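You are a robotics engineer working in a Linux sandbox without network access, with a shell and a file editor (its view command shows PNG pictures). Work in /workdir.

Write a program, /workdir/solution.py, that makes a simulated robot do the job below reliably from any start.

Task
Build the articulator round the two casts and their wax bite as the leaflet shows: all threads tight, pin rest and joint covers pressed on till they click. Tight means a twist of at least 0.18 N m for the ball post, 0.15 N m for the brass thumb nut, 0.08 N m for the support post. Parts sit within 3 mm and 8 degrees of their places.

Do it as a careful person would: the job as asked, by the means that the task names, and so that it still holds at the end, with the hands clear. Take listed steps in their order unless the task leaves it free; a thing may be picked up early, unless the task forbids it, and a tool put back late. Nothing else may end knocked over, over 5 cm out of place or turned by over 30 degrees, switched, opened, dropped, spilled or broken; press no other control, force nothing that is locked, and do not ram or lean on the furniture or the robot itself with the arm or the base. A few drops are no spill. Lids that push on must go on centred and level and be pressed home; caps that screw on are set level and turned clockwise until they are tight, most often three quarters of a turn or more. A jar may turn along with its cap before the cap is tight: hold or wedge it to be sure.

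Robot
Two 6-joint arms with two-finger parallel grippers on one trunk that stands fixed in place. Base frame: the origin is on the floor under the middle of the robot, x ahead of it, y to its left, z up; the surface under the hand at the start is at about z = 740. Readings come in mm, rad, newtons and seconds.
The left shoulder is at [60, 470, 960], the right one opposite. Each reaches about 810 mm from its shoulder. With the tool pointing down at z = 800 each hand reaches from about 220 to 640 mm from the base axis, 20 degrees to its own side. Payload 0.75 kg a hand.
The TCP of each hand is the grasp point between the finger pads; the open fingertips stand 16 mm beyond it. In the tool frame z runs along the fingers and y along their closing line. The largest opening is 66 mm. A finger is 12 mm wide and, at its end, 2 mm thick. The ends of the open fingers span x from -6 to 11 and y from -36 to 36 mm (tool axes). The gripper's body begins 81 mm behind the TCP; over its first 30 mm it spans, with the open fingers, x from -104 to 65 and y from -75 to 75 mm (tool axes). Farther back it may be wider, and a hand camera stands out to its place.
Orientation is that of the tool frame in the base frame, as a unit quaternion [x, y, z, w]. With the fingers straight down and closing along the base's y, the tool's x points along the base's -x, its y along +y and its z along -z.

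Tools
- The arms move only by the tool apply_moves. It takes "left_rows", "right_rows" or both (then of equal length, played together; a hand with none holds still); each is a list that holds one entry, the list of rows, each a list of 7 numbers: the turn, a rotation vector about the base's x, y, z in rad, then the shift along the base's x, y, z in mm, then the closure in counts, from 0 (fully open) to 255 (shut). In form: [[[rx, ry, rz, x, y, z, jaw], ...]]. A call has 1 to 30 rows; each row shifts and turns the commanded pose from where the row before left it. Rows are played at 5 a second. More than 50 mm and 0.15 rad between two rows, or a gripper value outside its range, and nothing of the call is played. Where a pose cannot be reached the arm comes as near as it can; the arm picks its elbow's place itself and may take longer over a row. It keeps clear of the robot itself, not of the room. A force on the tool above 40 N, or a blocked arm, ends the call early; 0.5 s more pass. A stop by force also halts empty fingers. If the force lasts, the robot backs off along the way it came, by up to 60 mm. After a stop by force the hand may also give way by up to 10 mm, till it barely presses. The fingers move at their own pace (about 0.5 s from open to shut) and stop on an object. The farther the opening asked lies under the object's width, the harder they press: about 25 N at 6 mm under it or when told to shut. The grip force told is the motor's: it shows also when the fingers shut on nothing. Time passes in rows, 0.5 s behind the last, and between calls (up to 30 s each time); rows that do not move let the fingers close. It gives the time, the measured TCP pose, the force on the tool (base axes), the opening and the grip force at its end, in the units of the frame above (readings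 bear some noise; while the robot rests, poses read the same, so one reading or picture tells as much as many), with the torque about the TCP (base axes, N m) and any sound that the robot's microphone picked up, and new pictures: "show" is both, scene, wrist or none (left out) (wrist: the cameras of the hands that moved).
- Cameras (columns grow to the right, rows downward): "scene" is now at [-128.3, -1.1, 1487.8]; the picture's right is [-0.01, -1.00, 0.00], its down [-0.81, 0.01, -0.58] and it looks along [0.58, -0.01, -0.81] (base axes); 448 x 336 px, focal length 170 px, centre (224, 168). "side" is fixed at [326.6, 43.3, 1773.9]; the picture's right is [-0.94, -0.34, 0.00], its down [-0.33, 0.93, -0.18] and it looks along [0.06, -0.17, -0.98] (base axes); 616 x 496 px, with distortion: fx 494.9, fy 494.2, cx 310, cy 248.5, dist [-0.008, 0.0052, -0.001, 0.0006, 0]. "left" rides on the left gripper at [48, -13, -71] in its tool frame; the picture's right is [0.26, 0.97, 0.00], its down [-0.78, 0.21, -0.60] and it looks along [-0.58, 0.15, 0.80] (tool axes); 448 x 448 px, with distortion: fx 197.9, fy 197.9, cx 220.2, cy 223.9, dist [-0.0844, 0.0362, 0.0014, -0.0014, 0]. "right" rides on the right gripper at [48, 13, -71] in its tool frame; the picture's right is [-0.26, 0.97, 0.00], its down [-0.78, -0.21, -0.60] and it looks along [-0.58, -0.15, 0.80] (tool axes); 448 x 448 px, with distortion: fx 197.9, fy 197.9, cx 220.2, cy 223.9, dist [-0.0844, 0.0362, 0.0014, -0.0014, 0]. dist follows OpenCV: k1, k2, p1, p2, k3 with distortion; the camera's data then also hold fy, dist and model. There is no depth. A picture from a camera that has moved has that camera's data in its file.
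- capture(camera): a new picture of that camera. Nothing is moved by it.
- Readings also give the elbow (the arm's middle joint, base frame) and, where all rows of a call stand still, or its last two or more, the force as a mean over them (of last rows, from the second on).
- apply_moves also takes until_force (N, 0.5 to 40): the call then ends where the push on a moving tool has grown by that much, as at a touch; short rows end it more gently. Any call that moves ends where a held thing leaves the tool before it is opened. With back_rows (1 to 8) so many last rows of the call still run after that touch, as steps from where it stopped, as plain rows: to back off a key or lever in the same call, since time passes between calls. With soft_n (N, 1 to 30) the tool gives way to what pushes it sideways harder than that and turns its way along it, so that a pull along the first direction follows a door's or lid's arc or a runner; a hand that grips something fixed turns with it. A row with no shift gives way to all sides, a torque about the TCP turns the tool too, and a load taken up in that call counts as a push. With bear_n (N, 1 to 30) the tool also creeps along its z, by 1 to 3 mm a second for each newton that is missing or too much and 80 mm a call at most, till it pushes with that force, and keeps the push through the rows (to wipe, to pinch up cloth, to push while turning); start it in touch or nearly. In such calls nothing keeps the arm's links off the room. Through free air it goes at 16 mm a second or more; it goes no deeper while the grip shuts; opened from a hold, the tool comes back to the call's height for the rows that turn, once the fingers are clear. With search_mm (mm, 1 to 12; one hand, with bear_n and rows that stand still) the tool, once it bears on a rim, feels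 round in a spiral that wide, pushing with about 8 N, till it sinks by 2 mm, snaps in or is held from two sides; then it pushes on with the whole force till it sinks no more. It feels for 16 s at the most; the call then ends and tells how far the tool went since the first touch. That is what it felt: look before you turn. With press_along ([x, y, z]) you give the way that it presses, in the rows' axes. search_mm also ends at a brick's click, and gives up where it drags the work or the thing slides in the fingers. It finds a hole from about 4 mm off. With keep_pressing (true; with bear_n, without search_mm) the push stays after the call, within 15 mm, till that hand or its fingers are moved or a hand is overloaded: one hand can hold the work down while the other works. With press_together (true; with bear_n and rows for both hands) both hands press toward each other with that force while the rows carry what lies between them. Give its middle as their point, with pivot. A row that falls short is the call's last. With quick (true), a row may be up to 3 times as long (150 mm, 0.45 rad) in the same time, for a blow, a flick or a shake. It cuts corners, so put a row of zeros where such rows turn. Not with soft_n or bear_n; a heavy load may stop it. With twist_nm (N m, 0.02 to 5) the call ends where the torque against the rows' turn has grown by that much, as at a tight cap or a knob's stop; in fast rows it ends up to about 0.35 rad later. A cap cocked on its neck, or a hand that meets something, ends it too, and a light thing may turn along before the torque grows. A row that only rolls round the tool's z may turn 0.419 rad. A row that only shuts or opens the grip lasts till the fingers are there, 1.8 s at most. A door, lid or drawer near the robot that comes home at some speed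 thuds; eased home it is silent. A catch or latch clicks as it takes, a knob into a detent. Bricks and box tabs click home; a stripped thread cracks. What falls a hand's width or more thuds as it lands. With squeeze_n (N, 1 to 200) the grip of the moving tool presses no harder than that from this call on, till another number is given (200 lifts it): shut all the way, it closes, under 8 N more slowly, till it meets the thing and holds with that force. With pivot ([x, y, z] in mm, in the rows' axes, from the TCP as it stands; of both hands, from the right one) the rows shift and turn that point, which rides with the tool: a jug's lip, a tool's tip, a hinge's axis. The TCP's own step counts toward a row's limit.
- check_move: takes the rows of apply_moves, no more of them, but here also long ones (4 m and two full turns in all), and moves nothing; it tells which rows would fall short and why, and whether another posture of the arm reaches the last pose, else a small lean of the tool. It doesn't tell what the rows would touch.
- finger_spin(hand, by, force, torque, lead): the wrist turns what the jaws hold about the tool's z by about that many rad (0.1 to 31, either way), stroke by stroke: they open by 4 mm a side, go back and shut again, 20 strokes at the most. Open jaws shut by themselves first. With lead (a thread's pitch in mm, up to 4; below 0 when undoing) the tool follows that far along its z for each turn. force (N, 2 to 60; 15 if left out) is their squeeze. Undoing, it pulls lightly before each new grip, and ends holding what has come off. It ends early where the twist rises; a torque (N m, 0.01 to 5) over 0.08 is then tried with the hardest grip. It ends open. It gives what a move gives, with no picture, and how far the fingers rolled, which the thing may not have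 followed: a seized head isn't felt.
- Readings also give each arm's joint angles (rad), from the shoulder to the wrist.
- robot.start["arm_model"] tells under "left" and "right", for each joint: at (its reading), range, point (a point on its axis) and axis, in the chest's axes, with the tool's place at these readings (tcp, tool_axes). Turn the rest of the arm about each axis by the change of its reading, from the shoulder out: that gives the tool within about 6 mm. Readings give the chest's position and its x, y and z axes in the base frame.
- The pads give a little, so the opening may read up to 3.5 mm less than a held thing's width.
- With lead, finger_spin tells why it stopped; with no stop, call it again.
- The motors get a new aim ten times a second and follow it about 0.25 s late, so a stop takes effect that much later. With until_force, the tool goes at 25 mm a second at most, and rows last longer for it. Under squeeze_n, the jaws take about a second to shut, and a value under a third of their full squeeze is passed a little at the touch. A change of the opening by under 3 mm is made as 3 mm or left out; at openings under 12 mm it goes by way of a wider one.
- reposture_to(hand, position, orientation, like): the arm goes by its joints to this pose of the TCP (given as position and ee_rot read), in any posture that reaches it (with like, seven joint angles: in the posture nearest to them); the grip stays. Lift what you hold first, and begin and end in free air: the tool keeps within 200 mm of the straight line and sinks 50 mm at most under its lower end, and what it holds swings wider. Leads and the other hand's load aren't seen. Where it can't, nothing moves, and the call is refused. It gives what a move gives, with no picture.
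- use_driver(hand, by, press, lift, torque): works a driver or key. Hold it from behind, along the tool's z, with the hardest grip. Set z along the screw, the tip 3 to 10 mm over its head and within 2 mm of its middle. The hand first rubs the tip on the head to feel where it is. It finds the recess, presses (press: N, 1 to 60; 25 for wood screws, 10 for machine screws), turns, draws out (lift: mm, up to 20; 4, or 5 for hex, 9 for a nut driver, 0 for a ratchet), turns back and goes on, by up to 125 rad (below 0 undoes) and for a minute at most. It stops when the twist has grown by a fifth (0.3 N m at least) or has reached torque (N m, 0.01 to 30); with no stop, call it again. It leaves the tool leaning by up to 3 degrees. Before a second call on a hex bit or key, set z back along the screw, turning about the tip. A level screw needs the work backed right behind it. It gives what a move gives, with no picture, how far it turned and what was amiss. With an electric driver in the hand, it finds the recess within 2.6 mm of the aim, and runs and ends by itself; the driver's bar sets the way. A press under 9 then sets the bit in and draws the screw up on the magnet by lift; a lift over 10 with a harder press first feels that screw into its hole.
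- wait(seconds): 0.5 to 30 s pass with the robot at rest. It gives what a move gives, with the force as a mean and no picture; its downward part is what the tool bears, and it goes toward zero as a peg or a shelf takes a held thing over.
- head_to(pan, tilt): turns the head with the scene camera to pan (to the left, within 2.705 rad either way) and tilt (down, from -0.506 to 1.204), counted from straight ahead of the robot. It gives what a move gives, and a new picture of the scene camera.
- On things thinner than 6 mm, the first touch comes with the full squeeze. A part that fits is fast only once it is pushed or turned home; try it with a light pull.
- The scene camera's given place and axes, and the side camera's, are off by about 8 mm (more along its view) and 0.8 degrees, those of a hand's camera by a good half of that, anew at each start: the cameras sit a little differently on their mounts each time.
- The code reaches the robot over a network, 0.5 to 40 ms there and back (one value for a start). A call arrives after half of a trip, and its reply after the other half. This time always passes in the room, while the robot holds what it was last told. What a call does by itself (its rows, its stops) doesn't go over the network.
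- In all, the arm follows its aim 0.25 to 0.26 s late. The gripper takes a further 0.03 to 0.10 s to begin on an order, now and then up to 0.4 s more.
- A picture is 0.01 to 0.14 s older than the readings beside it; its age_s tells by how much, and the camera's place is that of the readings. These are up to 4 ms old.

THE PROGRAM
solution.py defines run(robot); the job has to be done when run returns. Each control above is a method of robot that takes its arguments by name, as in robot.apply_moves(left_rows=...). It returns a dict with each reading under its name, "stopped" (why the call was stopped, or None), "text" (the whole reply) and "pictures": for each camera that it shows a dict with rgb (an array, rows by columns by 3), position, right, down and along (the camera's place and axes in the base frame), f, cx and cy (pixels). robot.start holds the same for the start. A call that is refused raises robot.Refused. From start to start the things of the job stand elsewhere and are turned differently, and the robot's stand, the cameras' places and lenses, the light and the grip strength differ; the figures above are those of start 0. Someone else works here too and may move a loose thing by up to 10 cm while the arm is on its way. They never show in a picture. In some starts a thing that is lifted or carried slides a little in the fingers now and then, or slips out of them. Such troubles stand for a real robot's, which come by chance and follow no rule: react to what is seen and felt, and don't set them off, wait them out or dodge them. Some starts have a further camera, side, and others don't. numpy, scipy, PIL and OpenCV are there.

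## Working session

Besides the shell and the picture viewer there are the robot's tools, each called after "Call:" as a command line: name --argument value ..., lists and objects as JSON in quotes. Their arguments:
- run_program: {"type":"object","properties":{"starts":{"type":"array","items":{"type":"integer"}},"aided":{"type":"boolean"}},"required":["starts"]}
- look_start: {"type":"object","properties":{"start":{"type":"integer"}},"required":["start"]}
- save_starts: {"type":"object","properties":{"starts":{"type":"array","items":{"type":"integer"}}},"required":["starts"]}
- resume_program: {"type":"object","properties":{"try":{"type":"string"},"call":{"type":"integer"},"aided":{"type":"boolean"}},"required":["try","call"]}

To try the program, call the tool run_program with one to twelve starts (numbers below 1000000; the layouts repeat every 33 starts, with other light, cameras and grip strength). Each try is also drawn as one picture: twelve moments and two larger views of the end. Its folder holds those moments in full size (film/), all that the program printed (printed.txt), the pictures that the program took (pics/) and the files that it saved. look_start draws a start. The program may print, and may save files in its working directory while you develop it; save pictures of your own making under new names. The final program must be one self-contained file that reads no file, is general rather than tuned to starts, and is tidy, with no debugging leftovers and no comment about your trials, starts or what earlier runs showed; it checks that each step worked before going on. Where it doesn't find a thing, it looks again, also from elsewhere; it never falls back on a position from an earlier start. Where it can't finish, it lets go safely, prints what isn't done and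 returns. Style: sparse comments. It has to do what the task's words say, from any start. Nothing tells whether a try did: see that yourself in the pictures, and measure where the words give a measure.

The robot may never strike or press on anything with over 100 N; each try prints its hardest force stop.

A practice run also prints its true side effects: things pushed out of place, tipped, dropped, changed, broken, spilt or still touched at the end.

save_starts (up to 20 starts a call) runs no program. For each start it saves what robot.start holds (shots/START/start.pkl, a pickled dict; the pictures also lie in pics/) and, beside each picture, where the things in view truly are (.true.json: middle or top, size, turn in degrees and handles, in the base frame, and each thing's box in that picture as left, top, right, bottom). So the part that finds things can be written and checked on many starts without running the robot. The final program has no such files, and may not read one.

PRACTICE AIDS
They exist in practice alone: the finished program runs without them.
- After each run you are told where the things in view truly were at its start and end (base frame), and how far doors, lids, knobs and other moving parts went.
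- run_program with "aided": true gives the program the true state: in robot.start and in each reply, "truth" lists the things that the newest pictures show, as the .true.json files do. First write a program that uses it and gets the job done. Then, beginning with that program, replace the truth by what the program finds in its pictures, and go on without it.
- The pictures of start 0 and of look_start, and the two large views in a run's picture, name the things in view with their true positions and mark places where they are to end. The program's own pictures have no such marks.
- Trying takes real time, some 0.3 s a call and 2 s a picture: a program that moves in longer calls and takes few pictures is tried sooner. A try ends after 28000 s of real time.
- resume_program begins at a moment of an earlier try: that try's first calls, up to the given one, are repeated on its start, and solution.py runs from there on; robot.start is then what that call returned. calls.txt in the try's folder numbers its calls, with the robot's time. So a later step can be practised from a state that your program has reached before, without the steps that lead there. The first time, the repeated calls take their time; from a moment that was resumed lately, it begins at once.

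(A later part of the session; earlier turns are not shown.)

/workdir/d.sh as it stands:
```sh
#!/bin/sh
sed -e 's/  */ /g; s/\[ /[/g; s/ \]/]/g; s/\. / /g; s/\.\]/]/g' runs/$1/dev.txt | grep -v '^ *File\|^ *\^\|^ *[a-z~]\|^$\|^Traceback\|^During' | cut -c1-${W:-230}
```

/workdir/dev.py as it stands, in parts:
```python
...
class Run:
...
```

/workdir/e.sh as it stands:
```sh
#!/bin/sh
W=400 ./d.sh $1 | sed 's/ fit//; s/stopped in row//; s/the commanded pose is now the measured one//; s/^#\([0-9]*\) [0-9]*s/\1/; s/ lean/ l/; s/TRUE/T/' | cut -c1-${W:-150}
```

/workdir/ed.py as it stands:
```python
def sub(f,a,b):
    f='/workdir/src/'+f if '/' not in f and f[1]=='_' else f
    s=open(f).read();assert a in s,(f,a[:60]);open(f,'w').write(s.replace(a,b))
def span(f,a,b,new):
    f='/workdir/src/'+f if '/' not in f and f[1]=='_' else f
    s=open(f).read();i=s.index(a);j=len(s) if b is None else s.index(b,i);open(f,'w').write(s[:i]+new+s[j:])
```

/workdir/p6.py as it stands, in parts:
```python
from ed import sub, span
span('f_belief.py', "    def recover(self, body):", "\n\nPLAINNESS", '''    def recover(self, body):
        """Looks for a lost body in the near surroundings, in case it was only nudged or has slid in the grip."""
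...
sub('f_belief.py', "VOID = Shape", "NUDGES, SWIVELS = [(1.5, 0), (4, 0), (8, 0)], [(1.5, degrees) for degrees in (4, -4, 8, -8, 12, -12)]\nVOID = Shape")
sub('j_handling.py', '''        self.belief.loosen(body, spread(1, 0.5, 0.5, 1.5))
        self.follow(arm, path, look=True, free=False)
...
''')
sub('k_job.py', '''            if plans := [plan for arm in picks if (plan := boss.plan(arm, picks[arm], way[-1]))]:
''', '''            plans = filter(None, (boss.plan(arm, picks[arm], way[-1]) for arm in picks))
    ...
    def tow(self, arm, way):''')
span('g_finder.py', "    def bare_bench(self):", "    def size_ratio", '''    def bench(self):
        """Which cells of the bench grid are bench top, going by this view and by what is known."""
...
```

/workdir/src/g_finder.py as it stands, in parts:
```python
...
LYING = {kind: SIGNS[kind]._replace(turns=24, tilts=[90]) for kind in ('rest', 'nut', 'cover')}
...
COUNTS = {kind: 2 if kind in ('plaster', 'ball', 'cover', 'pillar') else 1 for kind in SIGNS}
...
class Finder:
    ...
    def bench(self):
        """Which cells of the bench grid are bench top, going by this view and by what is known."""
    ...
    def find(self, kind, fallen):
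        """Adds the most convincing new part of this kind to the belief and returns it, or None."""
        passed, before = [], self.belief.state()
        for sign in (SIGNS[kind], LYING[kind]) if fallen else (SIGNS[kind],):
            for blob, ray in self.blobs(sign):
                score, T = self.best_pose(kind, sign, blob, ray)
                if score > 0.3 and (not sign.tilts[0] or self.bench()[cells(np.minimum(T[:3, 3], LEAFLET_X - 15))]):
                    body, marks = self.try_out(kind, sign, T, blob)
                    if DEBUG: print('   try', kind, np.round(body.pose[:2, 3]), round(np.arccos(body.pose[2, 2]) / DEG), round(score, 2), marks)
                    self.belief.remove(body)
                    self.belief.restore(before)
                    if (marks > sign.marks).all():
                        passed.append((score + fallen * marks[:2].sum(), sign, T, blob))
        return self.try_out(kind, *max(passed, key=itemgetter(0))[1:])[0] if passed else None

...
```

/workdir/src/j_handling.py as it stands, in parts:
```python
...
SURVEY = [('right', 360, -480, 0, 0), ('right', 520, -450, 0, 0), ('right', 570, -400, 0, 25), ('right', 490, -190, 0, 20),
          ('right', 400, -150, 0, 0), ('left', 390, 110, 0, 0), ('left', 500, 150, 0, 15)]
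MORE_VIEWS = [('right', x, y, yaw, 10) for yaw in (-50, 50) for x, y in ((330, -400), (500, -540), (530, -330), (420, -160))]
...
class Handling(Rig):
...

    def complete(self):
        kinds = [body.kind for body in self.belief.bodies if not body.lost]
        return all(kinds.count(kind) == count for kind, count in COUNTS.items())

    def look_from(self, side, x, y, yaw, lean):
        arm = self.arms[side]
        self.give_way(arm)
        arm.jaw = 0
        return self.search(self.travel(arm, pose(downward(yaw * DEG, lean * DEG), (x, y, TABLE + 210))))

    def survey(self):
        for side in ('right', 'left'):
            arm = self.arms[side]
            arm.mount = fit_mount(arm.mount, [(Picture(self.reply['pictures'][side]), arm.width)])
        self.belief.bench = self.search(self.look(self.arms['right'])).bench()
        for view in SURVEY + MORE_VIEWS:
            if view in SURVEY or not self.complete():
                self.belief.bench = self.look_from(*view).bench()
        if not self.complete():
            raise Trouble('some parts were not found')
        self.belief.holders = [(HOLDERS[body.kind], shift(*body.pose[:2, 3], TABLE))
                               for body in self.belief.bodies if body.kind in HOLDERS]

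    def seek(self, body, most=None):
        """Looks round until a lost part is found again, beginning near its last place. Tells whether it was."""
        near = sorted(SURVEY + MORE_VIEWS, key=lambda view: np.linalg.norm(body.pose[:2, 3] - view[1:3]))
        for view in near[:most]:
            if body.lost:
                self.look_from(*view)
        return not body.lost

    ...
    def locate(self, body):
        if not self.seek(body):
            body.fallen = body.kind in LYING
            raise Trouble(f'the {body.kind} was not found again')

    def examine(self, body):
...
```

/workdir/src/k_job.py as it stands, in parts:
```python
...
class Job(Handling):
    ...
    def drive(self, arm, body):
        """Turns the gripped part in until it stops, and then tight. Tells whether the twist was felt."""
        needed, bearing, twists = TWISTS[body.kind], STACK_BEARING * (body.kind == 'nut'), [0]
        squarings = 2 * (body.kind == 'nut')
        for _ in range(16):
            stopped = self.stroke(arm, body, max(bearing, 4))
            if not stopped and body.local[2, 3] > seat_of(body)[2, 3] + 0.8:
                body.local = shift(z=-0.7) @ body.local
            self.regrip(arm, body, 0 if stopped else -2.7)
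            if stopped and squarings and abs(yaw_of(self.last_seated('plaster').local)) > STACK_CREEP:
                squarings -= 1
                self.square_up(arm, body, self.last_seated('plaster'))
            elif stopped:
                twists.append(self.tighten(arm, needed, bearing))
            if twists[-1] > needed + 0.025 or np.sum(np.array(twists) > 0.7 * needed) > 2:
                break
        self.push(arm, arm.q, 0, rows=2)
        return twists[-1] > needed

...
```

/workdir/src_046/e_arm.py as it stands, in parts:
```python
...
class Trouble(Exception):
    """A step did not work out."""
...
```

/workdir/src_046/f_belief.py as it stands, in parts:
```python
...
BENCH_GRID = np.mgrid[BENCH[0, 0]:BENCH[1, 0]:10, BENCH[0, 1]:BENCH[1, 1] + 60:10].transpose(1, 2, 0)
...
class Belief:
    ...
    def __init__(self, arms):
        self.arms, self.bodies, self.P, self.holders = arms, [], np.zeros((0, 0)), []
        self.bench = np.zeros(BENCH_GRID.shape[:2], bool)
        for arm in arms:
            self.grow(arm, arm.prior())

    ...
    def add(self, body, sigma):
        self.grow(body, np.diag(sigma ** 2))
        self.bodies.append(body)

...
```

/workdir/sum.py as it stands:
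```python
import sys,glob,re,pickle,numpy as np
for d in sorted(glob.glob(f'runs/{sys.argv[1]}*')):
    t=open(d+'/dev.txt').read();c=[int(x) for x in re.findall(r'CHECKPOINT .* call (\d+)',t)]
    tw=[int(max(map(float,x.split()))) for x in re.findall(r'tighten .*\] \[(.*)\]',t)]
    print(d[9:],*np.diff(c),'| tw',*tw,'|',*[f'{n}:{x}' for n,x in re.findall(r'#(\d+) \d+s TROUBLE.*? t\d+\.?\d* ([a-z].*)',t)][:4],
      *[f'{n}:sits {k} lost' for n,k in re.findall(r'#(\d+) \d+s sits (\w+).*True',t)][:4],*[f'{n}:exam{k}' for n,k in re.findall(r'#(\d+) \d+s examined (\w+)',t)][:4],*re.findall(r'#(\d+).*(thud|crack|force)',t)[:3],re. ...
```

```bash
cd /workdir; python - <<'E'
from ed import sub,span
sub('f_belief.py',"""        self.bench = np.zeros(BENCH_GRID.shape[:2], bool)
""","""        self.bench, self.elusive = np.zeros(BENCH_GRID.shape[:2], bool), set()
""")
sub('g_finder.py',"if (marks > sign.marks).all():","if (marks + 0.1 * (kind in self.belief.elusive) > sign.marks).all():")
span('j_handling.py',"    def complete(self):","    def look_from",'''    def missing(self):
        return set(Counter(COUNTS) - Counter(body.kind for body in self.belief.bodies if not body.lost))

''')
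span('j_handling.py',"        for view in SURVEY + MORE_VIEWS:\n            if view in SURVEY","        self.belief.holders",'''        for number, view in enumerate(2 * (SURVEY + MORE_VIEWS)):
            if number == len(SURVEY + MORE_VIEWS):
                self.belief.elusive = self.missing()
            if number < len(SURVEY) or self.missing():
                self.belief.bench = self.look_from(*view).bench()
        if self.missing():
            raise Trouble('not found: ' + ', '.join(sorted(self.missing())))
''')
sub('j_handling.py',"""        if not self.seek(body):
            body.fallen""","""        if not self.seek(body):
            if body.fallen or body.kind not in LYING:
                self.belief.elusive.add(body.kind)
            body.fallen""")
sub('k_job.py',"twists[-1] > needed + 0.025","twists[-1] > needed + 0.035")
E
grep -n "complete" src/*.py; sh mk.sh ex5.py; rm -rf src_048; cp -r src src_048
```

```text
(no output)
```

Call:
run_program --starts '[165,166,167,168,169,170,172,173,174,175,176,177]'

```text
start 165: the program ran to its end; ended at 2181 s after 918 calls; force stops 0; side effects: none; picture: runs/048_start165/film.png
truly, at the start (base frame, mm): articulator base middle [575.0, -168.0, 794.0], turned -101.0 degrees; pillar middle [528.0, 185.0, 781.0], turned -90.0 degrees; pillar middle [476.0, 185.0, 781.0], turned -90.0 degrees; cross bar middle [418.0, -68.0, 746.0], turned -103.0 degrees; green mounting plate middle [346.0, -400.0, 747.0], turned -73.0 degrees; plaster block middle [565.0, -309.0, 751.0], turned -69.0 degrees; lower cast middle [479.0, -413.0, 752.0], turned -87.0 degrees; wax bite middle [384.0, -313.0, 745.0], turned -85.0 degrees; upper cast middle [468.0, -312.0, 754.0], turned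 -117.0 degrees; plaster block middle [497.0, -498.0, 751.0], turned -101.0 degrees; red mounting plate middle [573.0, -403.0, 756.0], turned -106.0 degrees; upper arm middle [635.0, 57.0, 751.0], turned -97.0 degrees; guide pin middle [579.0, 186.0, 812.0], turned -90.0 degrees; ball post middle [336.0, -95.0, 758.0], turned -83.0 degrees; ball post middle [407.0, -192.0, 758.0], turned -97.0 degrees; pin rest middle [340.0, -210.0, 748.0], turned -96.0 degrees
truly, at the end (base frame, mm): articulator base middle [370.0, -101.0, 794.0], turned -135.0 degrees; pillar middle [377.0, -187.0, 790.0], turned -168.0 degrees; pillar middle [456.0, -110.0, 790.0], turned -167.0 degrees; cross bar middle [417.0, -147.0, 831.0], turned -135.0 degrees; green mounting plate middle [371.0, -102.0, 762.0], turned -136.0 degrees; plaster block middle [370.0, -101.0, 844.0], turned -136.0 degrees; lower cast middle [370.0, -102.0, 794.0], turned -137.0 degrees; wax bite middle [367.0, -98.0, 807.0], turned -137.0 degrees; upper cast middle [370.0, -101.0, 823.0], turned -137.0 degrees; plaster block middle [370.0, -102.0, 776.0], turned -137.0 degrees; red mounting plate middle [370.0, -101.0, 866.0], turned 44.0 degrees; upper arm middle [372.0, -102.0, 871.0], turned -135.0 degrees; guide pin middle [328.0, -58.0, 837.0], turned -123.0 degrees; ball post middle [456.0, -109.0, 855.0], turned -127.0 degrees; ball post middle [378.0, -187.0, 855.0], turned -123.0 degrees; pin rest middle [327.0, -58.0, 763.0], turned -133.0 degrees
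[] 918 calls 98 cpu

start 166: the program ran to its end; ended at 1945 s after 835 calls; force stops 0; side effects: none; picture: runs/048_start166/film.png
truly, at the start (base frame, mm): articulator base middle [528.0, -129.0, 794.0], turned -88.0 degrees; pillar middle [528.0, 185.0, 781.0], turned -90.0 degrees; pillar middle [476.0, 185.0, 781.0], turned -90.0 degrees; cross bar middle [354.0, 76.0, 746.0], turned -62.0 degrees; green mounting plate middle [371.0, -423.0, 747.0], turned -87.0 degrees; plaster block middle [552.0, -337.0, 751.0], turned -104.0 degrees; lower cast middle [488.0, -426.0, 752.0], turned -106.0 degrees; wax bite middle [332.0, -277.0, 745.0], turned -91.0 degrees; upper cast middle [458.0, -300.0, 754.0], turned -107.0 degrees; plaster block middle [484.0, -545.0, 751.0], turned -87.0 degrees; red mounting plate middle [621.0, -439.0, 756.0], turned -100.0 degrees; upper arm middle [516.0, 58.0, 751.0], turned -92.0 degrees; guide pin middle [579.0, 186.0, 812.0], turned -90.0 degrees; ball post middle [378.0, -66.0, 758.0], turned -112.0 degrees; ball post middle [398.0, -152.0, 758.0], turned -118.0 degrees; pin rest middle [335.0, -133.0, 748.0], turned -111.0 degrees
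truly, at the end (base frame, mm): articulator base middle [388.0, -91.0, 794.0], turned -128.0 degrees; pillar middle [407.0, -175.0, 790.0], turned -172.0 degrees; pillar middle [474.0, -88.0, 790.0], turned -159.0 degrees; cross bar middle [441.0, -132.0, 831.0], turned -128.0 degrees; green mounting plate middle [389.0, -92.0, 762.0], turned -128.0 degrees; plaster block middle [390.0, -92.0, 844.0], turned -128.0 degrees; lower cast middle [390.0, -92.0, 794.0], turned -130.0 degrees; wax bite middle [386.0, -89.0, 807.0], turned -130.0 degrees; upper cast middle [390.0, -92.0, 823.0], turned -128.0 degrees; plaster block middle [389.0, -92.0, 776.0], turned -129.0 degrees; red mounting plate middle [390.0, -92.0, 866.0], turned -129.0 degrees; upper arm middle [391.0, -92.0, 871.0], turned -129.0 degrees; guide pin middle [341.0, -52.0, 837.0], turned -131.0 degrees; ball post middle [474.0, -88.0, 855.0], turned -75.0 degrees; ball post middle [407.0, -175.0, 855.0], turned -106.0 degrees; pin rest middle [340.0, -53.0, 763.0], turned -129.0 degrees
[] 835 calls 92 cpu

start 167: the program ran to its end; ended at 1918 s after 828 calls; force stops 0; side effects: none; picture: runs/048_start167/film.png
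truly, at the start (base frame, mm): articulator base middle [559.0, -149.0, 794.0], turned -99.0 degrees; pillar middle [528.0, 185.0, 781.0], turned -90.0 degrees; pillar middle [476.0, 185.0, 781.0], turned -90.0 degrees; cross bar middle [343.0, 24.0, 746.0], turned -103.0 degrees; green mounting plate middle [326.0, -410.0, 747.0], turned -88.0 degrees; plaster block middle [566.0, -310.0, 751.0], turned -102.0 degrees; lower cast middle [469.0, -428.0, 752.0], turned -64.0 degrees; wax bite middle [358.0, -214.0, 745.0], turned -95.0 degrees; upper cast middle [467.0, -300.0, 754.0], turned -66.0 degrees; plaster block middle [444.0, -546.0, 751.0], turned -92.0 degrees; red mounting plate middle [560.0, -413.0, 756.0], turned -85.0 degrees; upper arm middle [502.0, 53.0, 751.0], turned -94.0 degrees; guide pin middle [579.0, 186.0, 812.0], turned -90.0 degrees; ball post middle [408.0, -118.0, 758.0], turned -85.0 degrees; ball post middle [424.0, -217.0, 758.0], turned -78.0 degrees; pin rest middle [347.0, -126.0, 748.0], turned -122.0 degrees
truly, at the end (base frame, mm): articulator base middle [387.0, -128.0, 794.0], turned -102.0 degrees; pillar middle [441.0, -195.0, 790.0], turned -104.0 degrees; pillar middle [463.0, -88.0, 790.0], turned -160.0 degrees; cross bar middle [452.0, -141.0, 831.0], turned -102.0 degrees; green mounting plate middle [388.0, -128.0, 762.0], turned -102.0 degrees; plaster block middle [387.0, -130.0, 844.0], turned -103.0 degrees; lower cast middle [388.0, -129.0, 794.0], turned -102.0 degrees; wax bite middle [383.0, -128.0, 807.0], turned -103.0 degrees; upper cast middle [387.0, -129.0, 823.0], turned -103.0 degrees; plaster block middle [388.0, -129.0, 776.0], turned -102.0 degrees; red mounting plate middle [387.0, -129.0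, 866.0], turned 77.0 degrees; upper arm middle [389.0, -129.0, 871.0], turned -102.0 degrees; guide pin middle [327.0, -116.0, 837.0], turned -156.0 degrees; ball post middle [463.0, -88.0, 855.0], turned -78.0 degrees; ball post middle [441.0, -195.0, 855.0], turned -81.0 degrees; pin rest middle [328.0, -116.0, 763.0], turned -102.0 degrees
[] 828 calls 85 cpu

start 168: the program ran to its end; ended at 2073 s after 904 calls; force stops 0; side effects: none; picture: runs/048_start168/film.png
truly, at the start (base frame, mm): articulator base middle [493.0, -157.0, 794.0], turned -83.0 degrees; pillar middle [528.0, 185.0, 781.0], turned -90.0 degrees; pillar middle [476.0, 185.0, 781.0], turned -90.0 degrees; cross bar middle [392.0, 41.0, 746.0], turned -127.0 degrees; green mounting plate middle [372.0, -412.0, 747.0], turned -88.0 degrees; plaster block middle [557.0, -294.0, 751.0], turned -60.0 degrees; lower cast middle [469.0, -402.0, 752.0], turned -99.0 degrees; wax bite middle [362.0, -324.0, 745.0], turned -102.0 degrees; upper cast middle [443.0, -302.0, 754.0], turned -91.0 degrees; plaster block middle [506.0, -526.0, 751.0], turned -112.0 degrees; red mounting plate middle [552.0, -400.0, 756.0], turned -115.0 degrees; upper arm middle [579.0, 35.0, 751.0], turned -76.0 degrees; guide pin middle [579.0, 186.0, 812.0], turned -90.0 degrees; ball post middle [334.0, -59.0, 758.0], turned -92.0 degrees; ball post middle [359.0, -145.0, 758.0], turned -127.0 degrees; pin rest middle [354.0, -254.0, 748.0], turned -101.0 degrees
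truly, at the end (base frame, mm): articulator base middle [374.0, -133.0, 794.0], turned -102.0 degrees; pillar middle [428.0, -200.0, 790.0], turned -162.0 degrees; pillar middle [451.0, -93.0, 790.0], turned -169.0 degrees; cross bar middle [439.0, -147.0, 831.0], turned -102.0 degrees; green mounting plate middle [376.0, -133.0, 762.0], turned -102.0 degrees; plaster block middle [375.0, -133.0, 844.0], turned -99.0 degrees; lower cast middle [375.0, -134.0, 794.0], turned -103.0 degrees; wax bite middle [371.0, -133.0, 807.0], turned -101.0 degrees; upper cast middle [375.0, -133.0, 823.0], turned -100.0 degrees; plaster block middle [376.0, -133.0, 776.0], turned -103.0 degrees; red mounting plate middle [375.0, -133.0, 866.0], turned -99.0 degrees; upper arm middle [377.0, -133.0, 871.0], turned -102.0 degrees; guide pin middle [315.0, -121.0, 837.0], turned -144.0 degrees; ball post middle [428.0, -200.0, 855.0], turned -158.0 degrees; ball post middle [451.0, -92.0, 855.0], turned -30.0 degrees; pin rest middle [315.0, -120.0, 763.0], turned -170.0 degrees
[] 904 calls 112 cpu

start 169: the program ran to its end; ended at 1955 s after 848 calls; force stops 0; side effects: none; picture: runs/048_start169/film.png
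truly, at the start (base frame, mm): articulator base middle [577.0, -150.0, 794.0], turned -86.0 degrees; pillar middle [528.0, 185.0, 781.0], turned -90.0 degrees; pillar middle [476.0, 185.0, 781.0], turned -90.0 degrees; cross bar middle [380.0, 44.0, 746.0], turned -90.0 degrees; green mounting plate middle [380.0, -415.0, 747.0], turned -90.0 degrees; plaster block middle [572.0, -313.0, 751.0], turned -109.0 degrees; lower cast middle [467.0, -366.0, 752.0], turned -71.0 degrees; wax bite middle [379.0, -282.0, 745.0], turned -63.0 degrees; upper cast middle [477.0, -283.0, 754.0], turned -82.0 degrees; plaster block middle [481.0, -467.0, 751.0], turned -96.0 degrees; red mounting plate middle [575.0, -415.0, 756.0], turned -90.0 degrees; upper arm middle [542.0, 52.0, 751.0], turned -109.0 degrees; guide pin middle [579.0, 186.0, 812.0], turned -90.0 degrees; ball post middle [415.0, -97.0, 758.0], turned -105.0 degrees; ball post middle [439.0, -149.0, 758.0], turned -60.0 degrees; pin rest middle [368.0, -202.0, 748.0], turned -67.0 degrees
truly, at the end (base frame, mm): articulator base middle [392.0, -148.0, 794.0], turned -106.0 degrees; pillar middle [441.0, -219.0, 790.0], turned -120.0 degrees; pillar middle [471.0, -114.0, 790.0], turned 174.0 degrees; cross bar middle [456.0, -166.0, 831.0], turned -106.0 degrees; green mounting plate middle [393.0, -149.0, 762.0], turned -105.0 degrees; plaster block middle [393.0, -148.0, 844.0], turned -106.0 degrees; lower cast middle [392.0, -149.0, 794.0], turned -105.0 degrees; wax bite middle [388.0, -148.0, 807.0], turned -105.0 degrees; upper cast middle [393.0, -148.0, 823.0], turned -106.0 degrees; plaster block middle [392.0, -149.0, 776.0], turned -104.0 degrees; red mounting plate middle [393.0, -148.0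, 866.0], turned -107.0 degrees; upper arm middle [395.0, -148.0, 871.0], turned -106.0 degrees; guide pin middle [334.0, -130.0, 837.0], turned -153.0 degrees; ball post middle [471.0, -113.0, 855.0], turned -113.0 degrees; ball post middle [441.0, -219.0, 855.0], turned -134.0 degrees; pin rest middle [333.0, -132.0, 763.0], turned -128.0 degrees
[] 848 calls 88 cpu

start 170: the program ran to its end; ended at 1766 s after 632 calls; force stops 2, the hardest at 44 N; side effects: none; picture: runs/048_start170/film.png
truly, at the start (base frame, mm): articulator base middle [522.0, -163.0, 794.0], turned -91.0 degrees; pillar middle [528.0, 185.0, 781.0], turned -90.0 degrees; pillar middle [476.0, 185.0, 781.0], turned -90.0 degrees; cross bar middle [343.0, 49.0, 746.0], turned -70.0 degrees; green mounting plate middle [351.0, -408.0, 747.0], turned -86.0 degrees; plaster block middle [548.0, -296.0, 751.0], turned -63.0 degrees; lower cast middle [493.0, -423.0, 752.0], turned -94.0 degrees; wax bite middle [393.0, -322.0, 745.0], turned -82.0 degrees; upper cast middle [466.0, -333.0, 754.0], turned -80.0 degrees; plaster block middle [459.0, -513.0, 751.0], turned -114.0 degrees; red mounting plate middle [610.0, -416.0, 756.0], turned -99.0 degrees; upper arm middle [493.0, 26.0, 751.0], turned -92.0 degrees; guide pin middle [579.0, 186.0, 812.0], turned -90.0 degrees; ball post middle [408.0, -200.0, 758.0], turned -103.0 degrees; ball post middle [359.0, -132.0, 758.0], turned -104.0 degrees; pin rest middle [321.0, -214.0, 748.0], turned -96.0 degrees
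truly, at the end (base frame, mm): articulator base middle [383.0, -187.0, 794.0], turned -169.0 degrees; pillar middle [342.0, -262.0, 790.0], turned 174.0 degrees; pillar middle [450.0, -241.0, 790.0], turned 157.0 degrees; cross bar middle [396.0, -252.0, 831.0], turned -169.0 degrees; green mounting plate middle [351.0, -408.0, 747.0], turned -86.0 degrees; plaster block middle [548.0, -296.0, 751.0], turned -63.0 degrees; lower cast middle [493.0, -423.0, 752.0], turned -94.0 degrees; wax bite middle [393.0, -322.0, 745.0], turned -82.0 degrees; upper cast middle [466.0, -333.0, 754.0], turned -80.0 degrees; plaster block middle [459.0, -513.0, 751.0], turned -114.0 degrees; red mounting plate middle [610.0, -416.0, 756.0], turned -99.0 degrees; upper arm middle [493.0, 26.0, 751.0], turned -92.0 degrees; guide pin middle [579.0, 186.0, 812.0], turned -90.0 degrees; ball post middle [428.0, -421.0, 758.0], turned -147.0 degrees; ball post middle [450.0, -241.0, 859.0], turned 145.0 degrees; pin rest middle [371.0, -127.0, 763.0], turned -173.0 degrees
['the ball could not be gripped at step 4'] 632 calls 155 cpu

start 172: the program ran to its end; ended at 1888 s after 801 calls; force stops 0; side effects: none; picture: runs/048_start172/film.png
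truly, at the start (base frame, mm): articulator base middle [496.0, -164.0, 794.0], turned -117.0 degrees; pillar middle [528.0, 185.0, 781.0], turned -90.0 degrees; pillar middle [476.0, 185.0, 781.0], turned -90.0 degrees; cross bar middle [438.0, 37.0, 746.0], turned -109.0 degrees; green mounting plate middle [399.0, -415.0, 747.0], turned -73.0 degrees; plaster block middle [576.0, -333.0, 751.0], turned -108.0 degrees; lower cast middle [496.0, -405.0, 752.0], turned -87.0 degrees; wax bite middle [329.0, -314.0, 745.0], turned -83.0 degrees; upper cast middle [454.0, -323.0, 754.0], turned -71.0 degrees; plaster block middle [481.0, -546.0, 751.0], turned -60.0 degrees; red mounting plate middle [597.0, -415.0, 756.0], turned -91.0 degrees; upper arm middle [580.0, 69.0, 751.0], turned -84.0 degrees; guide pin middle [579.0, 186.0, 812.0], turned -90.0 degrees; ball post middle [346.0, -17.0, 758.0], turned -102.0 degrees; ball post middle [354.0, -145.0, 758.0], turned -99.0 degrees; pin rest middle [343.0, -216.0, 748.0], turned -89.0 degrees
truly, at the end (base frame, mm): articulator base middle [385.0, -122.0, 794.0], turned -127.0 degrees; pillar middle [406.0, -205.0, 790.0], turned 172.0 degrees; pillar middle [471.0, -118.0, 790.0], turned -155.0 degrees; cross bar middle [438.0, -161.0, 831.0], turned -127.0 degrees; green mounting plate middle [386.0, -123.0, 762.0], turned -127.0 degrees; plaster block middle [386.0, -124.0, 844.0], turned -127.0 degrees; lower cast middle [387.0, -123.0, 794.0], turned -128.0 degrees; wax bite middle [383.0, -121.0, 807.0], turned -128.0 degrees; upper cast middle [386.0, -124.0, 823.0], turned -128.0 degrees; plaster block middle [386.0, -123.0, 776.0], turned -128.0 degrees; red mounting plate middle [386.0, -123.0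, 866.0], turned -127.0 degrees; upper arm middle [387.0, -123.0, 871.0], turned -127.0 degrees; guide pin middle [336.0, -85.0, 837.0], turned -143.0 degrees; ball post middle [405.0, -205.0, 855.0], turned -134.0 degrees; ball post middle [471.0, -117.0, 855.0], turned -109.0 degrees; pin rest middle [337.0, -85.0, 763.0], turned -113.0 degrees
[] 801 calls 85 cpu

start 173: the program ran to its end; ended at 2087 s after 896 calls; force stops 0; side effects: none; picture: runs/048_start173/film.png
truly, at the start (base frame, mm): articulator base middle [506.0, -162.0, 794.0], turned -95.0 degrees; pillar middle [528.0, 185.0, 781.0], turned -90.0 degrees; pillar middle [476.0, 185.0, 781.0], turned -90.0 degrees; cross bar middle [400.0, 37.0, 746.0], turned -106.0 degrees; green mounting plate middle [349.0, -412.0, 747.0], turned -80.0 degrees; plaster block middle [568.0, -308.0, 751.0], turned -87.0 degrees; lower cast middle [490.0, -389.0, 752.0], turned -77.0 degrees; wax bite middle [378.0, -301.0, 745.0], turned -56.0 degrees; upper cast middle [458.0, -298.0, 754.0], turned -88.0 degrees; plaster block middle [504.0, -504.0, 751.0], turned -99.0 degrees; red mounting plate middle [621.0, -436.0, 756.0], turned -88.0 degrees; upper arm middle [587.0, 63.0, 751.0], turned -90.0 degrees; guide pin middle [579.0, 186.0, 812.0], turned -90.0 degrees; ball post middle [475.0, 6.0, 758.0], turned -90.0 degrees; ball post middle [317.0, -133.0, 758.0], turned -89.0 degrees; pin rest middle [344.0, -205.0, 748.0], turned -102.0 degrees
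truly, at the end (base frame, mm): articulator base middle [365.0, -112.0, 794.0], turned -129.0 degrees; pillar middle [382.0, -196.0, 790.0], turned 170.0 degrees; pillar middle [452.0, -111.0, 790.0], turned -170.0 degrees; cross bar middle [417.0, -153.0, 831.0], turned -129.0 degrees; green mounting plate middle [367.0, -113.0, 762.0], turned -129.0 degrees; plaster block middle [367.0, -113.0, 844.0], turned -130.0 degrees; lower cast middle [367.0, -114.0, 794.0], turned -129.0 degrees; wax bite middle [363.0, -111.0, 807.0], turned -130.0 degrees; upper cast middle [367.0, -114.0, 823.0], turned -130.0 degrees; plaster block middle [367.0, -114.0, 776.0], turned -129.0 degrees; red mounting plate middle [367.0, -113.0, 866.0], turned -130.0 degrees; upper arm middle [368.0, -113.0, 871.0], turned -130.0 degrees; guide pin middle [320.0, -71.0, 837.0], turned -130.0 degrees; ball post middle [382.0, -196.0, 855.0], turned -121.0 degrees; ball post middle [452.0, -111.0, 855.0], turned -108.0 degrees; pin rest middle [319.0, -73.0, 763.0], turned -172.0 degrees
[] 896 calls 96 cpu

start 174: the program ran to its end; ended at 2168 s after 916 calls; force stops 0; side effects: none; picture: runs/048_start174/film.png
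truly, at the start (base frame, mm): articulator base middle [511.0, -141.0, 794.0], turned -75.0 degrees; pillar middle [528.0, 185.0, 781.0], turned -90.0 degrees; pillar middle [476.0, 185.0, 781.0], turned -90.0 degrees; cross bar middle [377.0, 94.0, 746.0], turned -94.0 degrees; green mounting plate middle [345.0, -410.0, 747.0], turned -116.0 degrees; plaster block middle [547.0, -303.0, 751.0], turned -92.0 degrees; lower cast middle [474.0, -416.0, 752.0], turned -89.0 degrees; wax bite middle [378.0, -320.0, 745.0], turned -93.0 degrees; upper cast middle [467.0, -322.0, 754.0], turned -59.0 degrees; plaster block middle [454.0, -523.0, 751.0], turned -125.0 degrees; red mounting plate middle [548.0, -439.0, 756.0], turned -95.0 degrees; upper arm middle [557.0, 49.0, 751.0], turned -97.0 degrees; guide pin middle [579.0, 186.0, 812.0], turned -90.0 degrees; ball post middle [350.0, -68.0, 758.0], turned -72.0 degrees; ball post middle [354.0, -156.0, 758.0], turned -79.0 degrees; pin rest middle [320.0, -210.0, 748.0], turned -96.0 degrees
truly, at the end (base frame, mm): articulator base middle [383.0, -145.0, 794.0], turned -103.0 degrees; pillar middle [436.0, -213.0, 790.0], turned -142.0 degrees; pillar middle [461.0, -107.0, 790.0], turned -161.0 degrees; cross bar middle [448.0, -159.0, 831.0], turned -103.0 degrees; green mounting plate middle [385.0, -145.0, 762.0], turned -104.0 degrees; plaster block middle [385.0, -145.0, 844.0], turned -104.0 degrees; lower cast middle [385.0, -146.0, 794.0], turned -105.0 degrees; wax bite middle [380.0, -144.0, 807.0], turned -105.0 degrees; upper cast middle [385.0, -145.0, 823.0], turned -103.0 degrees; plaster block middle [385.0, -146.0, 776.0], turned -105.0 degrees; red mounting plate middle [385.0, -145.0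, 866.0], turned -104.0 degrees; upper arm middle [387.0, -144.0, 871.0], turned -104.0 degrees; guide pin middle [325.0, -130.0, 837.0], turned -102.0 degrees; ball post middle [461.0, -107.0, 855.0], turned -105.0 degrees; ball post middle [435.0, -214.0, 855.0], turned -55.0 degrees; pin rest middle [325.0, -131.0, 763.0], turned -149.0 degrees
[] 916 calls 103 cpu

start 175: the program ran to its end; ended at 2049 s after 926 calls; force stops 0; side effects: none; picture: runs/048_start175/film.png
truly, at the start (base frame, mm): articulator base middle [497.0, -148.0, 794.0], turned -85.0 degrees; pillar middle [528.0, 185.0, 781.0], turned -90.0 degrees; pillar middle [476.0, 185.0, 781.0], turned -90.0 degrees; cross bar middle [438.0, 45.0, 746.0], turned -56.0 degrees; green mounting plate middle [376.0, -419.0, 747.0], turned -70.0 degrees; plaster block middle [583.0, -326.0, 751.0], turned -94.0 degrees; lower cast middle [487.0, -421.0, 752.0], turned -94.0 degrees; wax bite middle [392.0, -320.0, 745.0], turned -80.0 degrees; upper cast middle [491.0, -297.0, 754.0], turned -71.0 degrees; plaster block middle [470.0, -534.0, 751.0], turned -92.0 degrees; red mounting plate middle [604.0, -433.0, 756.0], turned -67.0 degrees; upper arm middle [603.0, 42.0, 751.0], turned -87.0 degrees; guide pin middle [579.0, 186.0, 812.0], turned -90.0 degrees; ball post middle [337.0, -67.0, 758.0], turned -62.0 degrees; ball post middle [375.0, -156.0, 758.0], turned -93.0 degrees; pin rest middle [362.0, -235.0, 748.0], turned -75.0 degrees
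truly, at the end (base frame, mm): articulator base middle [373.0, -94.0, 794.0], turned -122.0 degrees; pillar middle [400.0, -175.0, 790.0], turned -171.0 degrees; pillar middle [458.0, -83.0, 790.0], turned -151.0 degrees; cross bar middle [429.0, -129.0, 831.0], turned -122.0 degrees; green mounting plate middle [373.0, -95.0, 762.0], turned -122.0 degrees; plaster block middle [373.0, -95.0, 844.0], turned -122.0 degrees; lower cast middle [373.0, -95.0, 794.0], turned -122.0 degrees; wax bite middle [369.0, -92.0, 807.0], turned -123.0 degrees; upper cast middle [373.0, -95.0, 823.0], turned -123.0 degrees; plaster block middle [373.0, -95.0, 776.0], turned -122.0 degrees; red mounting plate middle [372.0, -95.0, 866.0], turned 57.0 degrees; upper arm middle [375.0, -95.0, 871.0], turned -123.0 degrees; guide pin middle [322.0, -61.0, 837.0], turned -125.0 degrees; ball post middle [400.0, -176.0, 855.0], turned -83.0 degrees; ball post middle [458.0, -82.0, 855.0], turned -24.0 degrees; pin rest middle [321.0, -62.0, 763.0], turned -106.0 degrees
[] 926 calls 87 cpu

start 176: the program ran to its end; ended at 1915 s after 829 calls; force stops 0; side effects: none; picture: runs/048_start176/film.png
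truly, at the start (base frame, mm): articulator base middle [526.0, -152.0, 794.0], turned -86.0 degrees; pillar middle [528.0, 185.0, 781.0], turned -90.0 degrees; pillar middle [476.0, 185.0, 781.0], turned -90.0 degrees; cross bar middle [357.0, 19.0, 746.0], turned -86.0 degrees; green mounting plate middle [336.0, -420.0, 747.0], turned -99.0 degrees; plaster block middle [579.0, -315.0, 751.0], turned -94.0 degrees; lower cast middle [479.0, -376.0, 752.0], turned -73.0 degrees; wax bite middle [333.0, -296.0, 745.0], turned -83.0 degrees; upper cast middle [451.0, -289.0, 754.0], turned -92.0 degrees; plaster block middle [481.0, -559.0, 751.0], turned -80.0 degrees; red mounting plate middle [588.0, -444.0, 756.0], turned -119.0 degrees; upper arm middle [535.0, 28.0, 751.0], turned -89.0 degrees; guide pin middle [579.0, 186.0, 812.0], turned -90.0 degrees; ball post middle [322.0, -86.0, 758.0], turned -90.0 degrees; ball post middle [395.0, -133.0, 758.0], turned -83.0 degrees; pin rest middle [338.0, -220.0, 748.0], turned -104.0 degrees
truly, at the end (base frame, mm): articulator base middle [383.0, -135.0, 794.0], turned -116.0 degrees; pillar middle [419.0, -212.0, 790.0], turned -72.0 degrees; pillar middle [467.0, -114.0, 790.0], turned -168.0 degrees; cross bar middle [443.0, -163.0, 831.0], turned -116.0 degrees; green mounting plate middle [384.0, -135.0, 762.0], turned -116.0 degrees; plaster block middle [383.0, -135.0, 844.0], turned -115.0 degrees; lower cast middle [384.0, -136.0, 794.0], turned -116.0 degrees; wax bite middle [379.0, -134.0, 807.0], turned -117.0 degrees; upper cast middle [383.0, -136.0, 823.0], turned -116.0 degrees; plaster block middle [384.0, -136.0, 776.0], turned -116.0 degrees; red mounting plate middle [383.0, -135.0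, 866.0], turned -116.0 degrees; upper arm middle [386.0, -135.0, 871.0], turned -115.0 degrees; guide pin middle [328.0, -108.0, 837.0], turned -99.0 degrees; ball post middle [419.0, -213.0, 855.0], turned -126.0 degrees; ball post middle [467.0, -114.0, 855.0], turned -57.0 degrees; pin rest middle [329.0, -109.0, 763.0], turned 175.0 degrees
[] 829 calls 92 cpu

start 177: the program ran to its end; ended at 2177 s after 978 calls; force stops 0; side effects: none; picture: runs/048_start177/film.png
truly, at the start (base frame, mm): articulator base middle [480.0, -196.0, 794.0], turned -95.0 degrees; pillar middle [528.0, 185.0, 781.0], turned -90.0 degrees; pillar middle [476.0, 185.0, 781.0], turned -90.0 degrees; cross bar middle [366.0, 12.0, 746.0], turned -105.0 degrees; green mounting plate middle [383.0, -434.0, 747.0], turned -95.0 degrees; plaster block middle [563.0, -327.0, 751.0], turned -88.0 degrees; lower cast middle [479.0, -416.0, 752.0], turned -99.0 degrees; wax bite middle [354.0, -327.0, 745.0], turned -76.0 degrees; upper cast middle [473.0, -337.0, 754.0], turned -87.0 degrees; plaster block middle [466.0, -535.0, 751.0], turned -80.0 degrees; red mounting plate middle [591.0, -451.0, 756.0], turned -104.0 degrees; upper arm middle [509.0, 10.0, 751.0], turned -106.0 degrees; guide pin middle [579.0, 186.0, 812.0], turned -90.0 degrees; ball post middle [355.0, -95.0, 758.0], turned -90.0 degrees; ball post middle [325.0, -147.0, 758.0], turned -83.0 degrees; pin rest middle [332.0, -232.0, 748.0], turned -82.0 degrees
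truly, at the end (base frame, mm): articulator base middle [377.0, -135.0, 794.0], turned -122.0 degrees; pillar middle [404.0, -216.0, 790.0], turned -141.0 degrees; pillar middle [462.0, -123.0, 790.0], turned 178.0 degrees; cross bar middle [433.0, -169.0, 831.0], turned -122.0 degrees; green mounting plate middle [378.0, -135.0, 762.0], turned -122.0 degrees; plaster block middle [378.0, -135.0, 844.0], turned -122.0 degrees; lower cast middle [377.0, -135.0, 794.0], turned -122.0 degrees; wax bite middle [373.0, -133.0, 807.0], turned -122.0 degrees; upper cast middle [377.0, -135.0, 823.0], turned -122.0 degrees; plaster block middle [377.0, -135.0, 776.0], turned -122.0 degrees; red mounting plate middle [377.0, -135.0, 866.0], turned -123.0 degrees; upper arm middle [380.0, -135.0, 871.0], turned -122.0 degrees; guide pin middle [326.0, -101.0, 837.0], turned -155.0 degrees; ball post middle [462.0, -123.0, 855.0], turned -129.0 degrees; ball post middle [404.0, -216.0, 855.0], turned -112.0 degrees; pin rest middle [325.0, -103.0, 763.0], turned -123.0 degrees
[] 978 calls 103 cpu
```

```bash
cd /workdir; python sum.py 048
```

```text
start165 27 100 29 21 72 67 20 17 18 15 14 18 17 106 146 75 73 20 17 | tw 29 29 20 14 | 553:out of reach 
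start166 19 83 31 25 67 73 20 19 16 18 17 19 23 34 142 81 83 20 21 | tw 32 30 31 21 | 
start167 29 92 42 38 77 76 17 19 14 17 18 17 17 33 102 75 81 24 20 | tw 24 28 23 16 | 
start168 34 71 46 22 78 68 16 28 19 17 14 17 20 44 182 90 77 23 18 | tw 23 29 21 16 | 
start169 32 96 43 21 79 68 34 26 14 20 15 15 16 38 110 79 75 26 21 | tw 23 35 26 18 | 
start170 22 163 42 18 | tw | 78:a move was stopped 136:the ball was not found again 300:lost sight of the ball over its seat 356:the ball was not found again 153:examball 428:examball 442:examball 454:examball ('77', 'force') ('83', 'force') 
start172 26 69 42 25 77 83 22 19 18 17 18 15 17 44 108 62 75 21 23 | tw 26 30 30 22 | 
start173 19 80 43 47 74 111 17 19 15 20 19 18 18 42 136 77 80 20 17 | tw 27 21 32 25 19 | 
start174 31 65 41 105 71 73 21 19 20 17 18 22 18 35 144 72 74 24 22 | tw 26 26 21 17 | 169:lost sight of the bar over its seat 190:lost sight of the bar over its seat 212:lost sight of the bar over its seat 230:lost sight of the bar over its seat 
start175 30 82 40 35 113 124 18 16 17 21 22 14 24 36 110 87 74 25 18 | tw 16 31 20 21 25 22 13 | 214:the ball slipped out 221:examball 
start176 21 79 42 17 92 72 20 31 16 19 19 16 20 34 105 81 82 22 21 | tw 20 36 26 29 15 | 
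start177 36 81 46 46 76 111 19 21 25 19 17 18 21 37 169 72 82 35 27 | tw 26 7 8 25 18 26 14 | 
```

```bash
cd /workdir; W=150 ./e.sh 048_start170 | grep -v " aim " | awk '/CHECKPOINT step 1 /{f=1} f' | head -48
```

```text
CHECKPOINT step 1 call 66
66 base goal [382.2 -119.8] -131.22 ['ball', 'ball']
68 hover ball 0.79 W[361.3 -128.5 740.1] y-95.9 t0.1 r w41.4 l0 F[2 2 2]
73 shut ball 0.85 W[360.8 -128.5 740.1] y-94.2 t0.1 r w24.6 l0 F[-2 -4 2]
74 lifted ball 0.21 W[360.7 -127.7 771] y-94.3 t0.1 r w9.9 l0 F[1 0 -5] True
 #77 apply_moves {} STOP  6 (right hand): the force on the tool passed its limit at 40 N (the readings are from after the stop);  []
78 TROUBLE pillar None W[478.9 189.4 746] y-92.9 t0.0 a move was stopped
 #83 apply_moves {} STOP  7 (right hand): the force on the tool passed its limit at 44 N (the readings are from after the stop);  []
86 base goal [382.5 -119.6] -131.23 ['ball', 'ball']
136 TROUBLE pillar 0.58 W[479.5 189.6 746] y-94.3 t0.1 the ball was not found again
145 down ball 0.29 W[362.1 -128.9 736.6] y-94.4 t0.3 r w66.0 l1 F[-4 -6 5]
147 left ball 0.8 W[362 -130.1 740] y-94.7 t0.0 r w66.0 l1 F[-1 0 -5]
153 examined ball 0.68 W[362 -130.1 740] y-87.1 t0.0 r w66.0 l0 F[2 2 3] 0.02 False
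153 base goal [382.6 -119.5] -131.28 ['ball', 'ball']
155 hover ball 0.9 W[362 -130.2 740] y-87.2 t0.0 r w40.9 l0 F[0 0 2]
158 shut ball 0.82 W[361.3 -130.4 740] y-87.3 t0.1 r w24.8 l0 F[0 1 5]
159 lifted ball 0.82 W[361 -129.2 770.7] y-87.2 t0.1 r w24.8 l0 F[1 1 -5] False
163 down ball 0.65 W[331.1 -299.6 739.9] y-162.1 t0.2 r w24.8 l0 F[-0 -0 9]
165 left ball 0.71 W[331.1 -299.5 740] y-162.4 t0.0 r w36.8 l0 F[-2 -0 -6]
167 hover ball 0.65 W[410.9 -197.1 740.2] y-93.2 t0.2 r w41.9 l0 F[2 2 3]
171 shut ball 0.79 W[411 -197.1 740.2] y-93.3 t0.2 r w24.6 l0 F[7 5 -0]
172 lifted ball 0.79 W[411.4 -196.8 769.4] y-93.2 t0.2 r w24.6 l0 F[0 1 -5] False
176 down ball 0.71 W[431.5 -419.9 740.1] y-138.3 t0.2 r w24.6 l0 F[-8 -2 12]
178 left ball 0.77 W[431.2 -419.5 740] y-138.5 t0.0 r w36.8 l0 F[-2 -1 -4]
190 hover rest 0.99 B[0 -62.8 14.8] y-0.9 t0.6 r w49.7 l0 F[3 2 2]
194 shut rest 0.95 B[-0.1 -62.8 14.9] y-1.3 t0.6 r w32.2 l1 F[-4 -4 4]
198 tow base 0.87 W[383.3 -116.1 740] y-128.0 t0.1 r w43.9 l1 F[-1 -2 -5]
203 hover pillar 0.65 W[479.4 189.3 746] y-93.5 t0.0 l w36.1 l46 F[1 -2 3]
206 shut pillar 0.6 W[479.8 188.4 746] y-92.5 t0.1 l w18.9 l46 F[-4 5 3]
207 lifted pillar 0.6 W[480.8 189.9 788.8] y-92.2 t1.7 l w18.9 l46 F[-0 1 -5] False
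211 over pillar 0.73 B[-57.9 63.5 109.3] y-44.8 t0.8 l w18.9 l43 F[-1 3 2] 3.03 94.7 98.5
212 over pillar 0.65 B[-55.3 65.4 113] y-45.0 t0.3 l w18.9 l44 F[13 -16 -1] 0.37 98.4 98.5
213 in pillar 0.65 B[-54.7 65.1 102.6] y-45.1 t0.3 l w18.9 l44 F[-2 2 2] 0.58 87.96 90.0
214 in pillar 0.65 B[-55.3 65.5 99.7] y-45.1 t0.2 l w18.9 l44 F[-0 -1 1] 0.54 85.08 86.5
216 in pillar 0.65 B[-55.5 63.9 96.1] y-44.8 t0.2 l w19.6 l44 F[12 -16 -1] 1.07 81.47 80.5
218 in pillar 0.65 B[-55.8 65.8 89.3] y-44.9 t0.1 l w19.6 l44 F[1 -1 3] 0.94 74.69 72.5
219 in pillar 0.65 B[-55.5 66.2 79.8] y-45.0 t0.2 l w19.6 l44 F[2 -3 3] 1.19 65.17 64.5
220 in pillar 0.65 B[-55.8 65.8 71.9] y-45.1 t0.3 l w19.6 l44 F[2 -3 2] 0.97 57.26 56.5
221 in pillar 0.65 B[-55.7 64.6 59.1] y-44.6 t0.4 l w19.3 l44 F[-6 8 1] 0.62 44.51 48.5
222 in pillar 0.65 B[-56 65.4 55.7] y-44.8 t0.2 l w19.3 l44 F[1 -2 3] 0.86 41.14 40.5
223 in pillar 0.65 B[-55.4 65.6 46.5] y-44.9 t0.3 l w19.3 l44 F[-0 0 3] 0.6 31.87 32.5
224 in pillar 0.65 B[-55.7 64.7 37.2] y-44.9 t0.4 l w19.1 l44 F[-3 3 2] 0.49 22.61 24.5
225 in pillar 0.65 B[-55.6 65.8 32] y-45.1 t0.1 l w19.1 l44 F[2 -3 2] 0.84 17.44 16.5
226 in pillar 0.65 B[-55.4 65.1 22] y-44.8 t0.3 l w19.1 l44 F[-0 0 2] 0.16 7.38 8.5
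227 in pillar 0.65 B[-55.4 66.8 15.2] y-45.0 t0.3 l w19.1 l44 F[4 -6 4] 1.78 0.57 0.5
229 sits pillar 0.7 B[-55 66.7 15] y-46.3 t0.5 l w31.1 l44 F[-1 1 -5] 1.7 0.37 False
229 SEATED pillar 0.7 B[-55 66.7 15] y-46.3 t0.5 l w31.1 l44 F[-1 1 -5] 1.7 0.37
CHECKPOINT step 2 call 229
```

```bash
cd /workdir; W=150 ./e.sh 048_start170 | grep -v " aim " | awk '/CHECKPOINT step 4 /{f=1} f' | head -44; python - <<'E'
from dev import *
r=Run('048_start170');print([(l[0],l[1][0]) for l in r.L if 290<l[0]<312 or 356<l[0]<380])
for i in range(72,86): print(i,r.log[i][0],r.log[i][2].get('right_gripper_width'),r.log[i][2].get('right_position'))
E
```

```text
CHECKPOINT step 4 call 289
291 hover ball 0.67 W[331.4 -300 740] y-162.8 t0.0 r w41.2 l1 F[1 2 4]
296 shut ball 0.84 W[331.1 -299.6 740] y-164.3 t0.1 r w24.4 l0 F[2 0 5]
297 lifted ball 0.57 W[330.2 -300.3 784.7] y-164.3 t0.2 r w9.7 l0 F[-2 -0 -7] True
300 over ball 0.24 B[-58.3 65.1 121.9] y-15.1 t0.8 r w9.9 l1 F[7 6 18] 2.99 24.9 16.0
300 TROUBLE ball 0.24 B[-58.3 65.1 121.9] y-15.1 t0.8 lost sight of the ball over its seat
 #303 apply_moves {'show': 'wrist'} STOP  12 (right hand): the held thing left the tool;  []
356 TROUBLE ball None W[342.5 -291.7 740] y-163.4 t0.0 the ball was not found again
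412 TROUBLE ball None W[342.2 -291.8 740] y-163.0 t0.0 the ball was not found again
428 examined ball 0.0 W[494.4 -269.7 757.3] y58.4 t69.2 r w66.0 l0 F[2 0 3] 110.77 True
442 examined ball 0.0 W[494.1 -269.6 757.2] y58.3 t70.4 r w66.0 l0 F[2 1 3] 109.64 True
454 examined ball 0.0 W[493.8 -269.6 757.3] y58.6 t70.7 r w66.0 l1 F[1 -0 3] 109.27 True
468 hover ball 0.0 W[493.7 -269.7 757.4] y58.7 t71.1 r w40.9 l18 F[-3 -2 2]
482 hover ball 0.0 W[491.9 -269.7 757.4] y59.1 t71.2 r w40.9 l19 F[-7 -4 2]
496 hover ball 0.0 W[492.1 -269.5 757.5] y58.3 t71.1 r w40.9 l19 F[3 1 2]
510 hover ball 0.0 W[492.2 -269.5 757.5] y57.4 t71.0 r w40.9 l19 F[3 2 3]
524 hover ball 0.0 W[492.2 -269.5 757.6] y57.4 t71.0 r w40.9 l19 F[3 1 2]
524 TROUBLE ball 0.0 W[492.2 -269.5 757.6] y57.4 t71.0 the ball could not be gripped
541 examined ball 0.0 W[492.3 -269.5 757.7] y57.6 t71.1 r w66.0 l0 F[2 1 2] 108.95 True
553 examined ball 0.0 W[492.2 -269.4 757.8] y57.3 t71.2 r w66.0 l1 F[2 0 4] 108.79 True
565 examined ball 0.0 W[491.8 -268.3 757.8] y56.5 t71.0 r w66.0 l0 F[3 0 2] 108.96 True
578 hover ball 0.03 W[493.7 -270.5 757.4] y57.2 t67.7 r w40.9 l26 F[1 1 3]
590 hover ball 0.0 W[493.6 -270.6 757.4] y56.3 t67.7 r w40.9 l27 F[3 1 2]
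602 hover ball 0.0 W[493.8 -270.5 757.5] y56.3 t66.8 r w40.9 l28 F[-10 -5 2]
615 hover ball 0.0 W[493.7 -270.5 757.5] y55.8 t66.9 r w40.9 l37 F[0 0 1]
628 hover ball 0.0 W[493.7 -270.4 757.5] y56.0 t67.1 r w40.9 l36 F[4 1 2]
628 TROUBLE ball 0.0 W[493.7 -270.4 757.5] y56.0 t67.1 the ball could not be gripped
<run_path>.Trouble: the ball could not be gripped
[(291, 'r'), (292, 'r'), (293, 'r'), (294, 'r'), (295, 'r'), (296, 'r'), (297, 'r'), (299, 'r'), (300, 'r'), (301, 'r'), (306, 'r'), (308, 'r'), (310, 'r'), (362, 'r'), (364, 'r'), (366, 'r'), (368, 'r'), (370, 'r'), (372, 'r'), (374, 'r'), (376, 'r'), (378, 'r')]
72 apply_moves 41.4 [357.5, -124.3, 758.9]
73 apply_moves 24.6 [357.5, -124.2, 758.9]
74 apply_moves 9.9 [357.8, -123.4, 789.7]
75 reposture_to 9.9 [357.7, -123.7, 789.7]
76 apply_moves 9.9 [335.5, -279.5, 782.4]
77 apply_moves 9.9 [336.2, -279.2, 778.7]
78 wait 9.9 [336.2, -279.2, 778.8]
79 reposture_to 9.9 [336.2, -279.2, 778.8]
80 apply_moves 9.9 [336.0, -278.7, 877.5]
81 reposture_to 9.9 [336.1, -278.8, 877.5]
82 apply_moves 9.9 [359.9, -122.0, 778.0]
83 apply_moves 9.9 [360.4, -121.5, 778.1]
84 wait 9.9 [360.4, -121.6, 778.1]
85 reposture_to 9.9 [360.4, -121.6, 778.1]
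```

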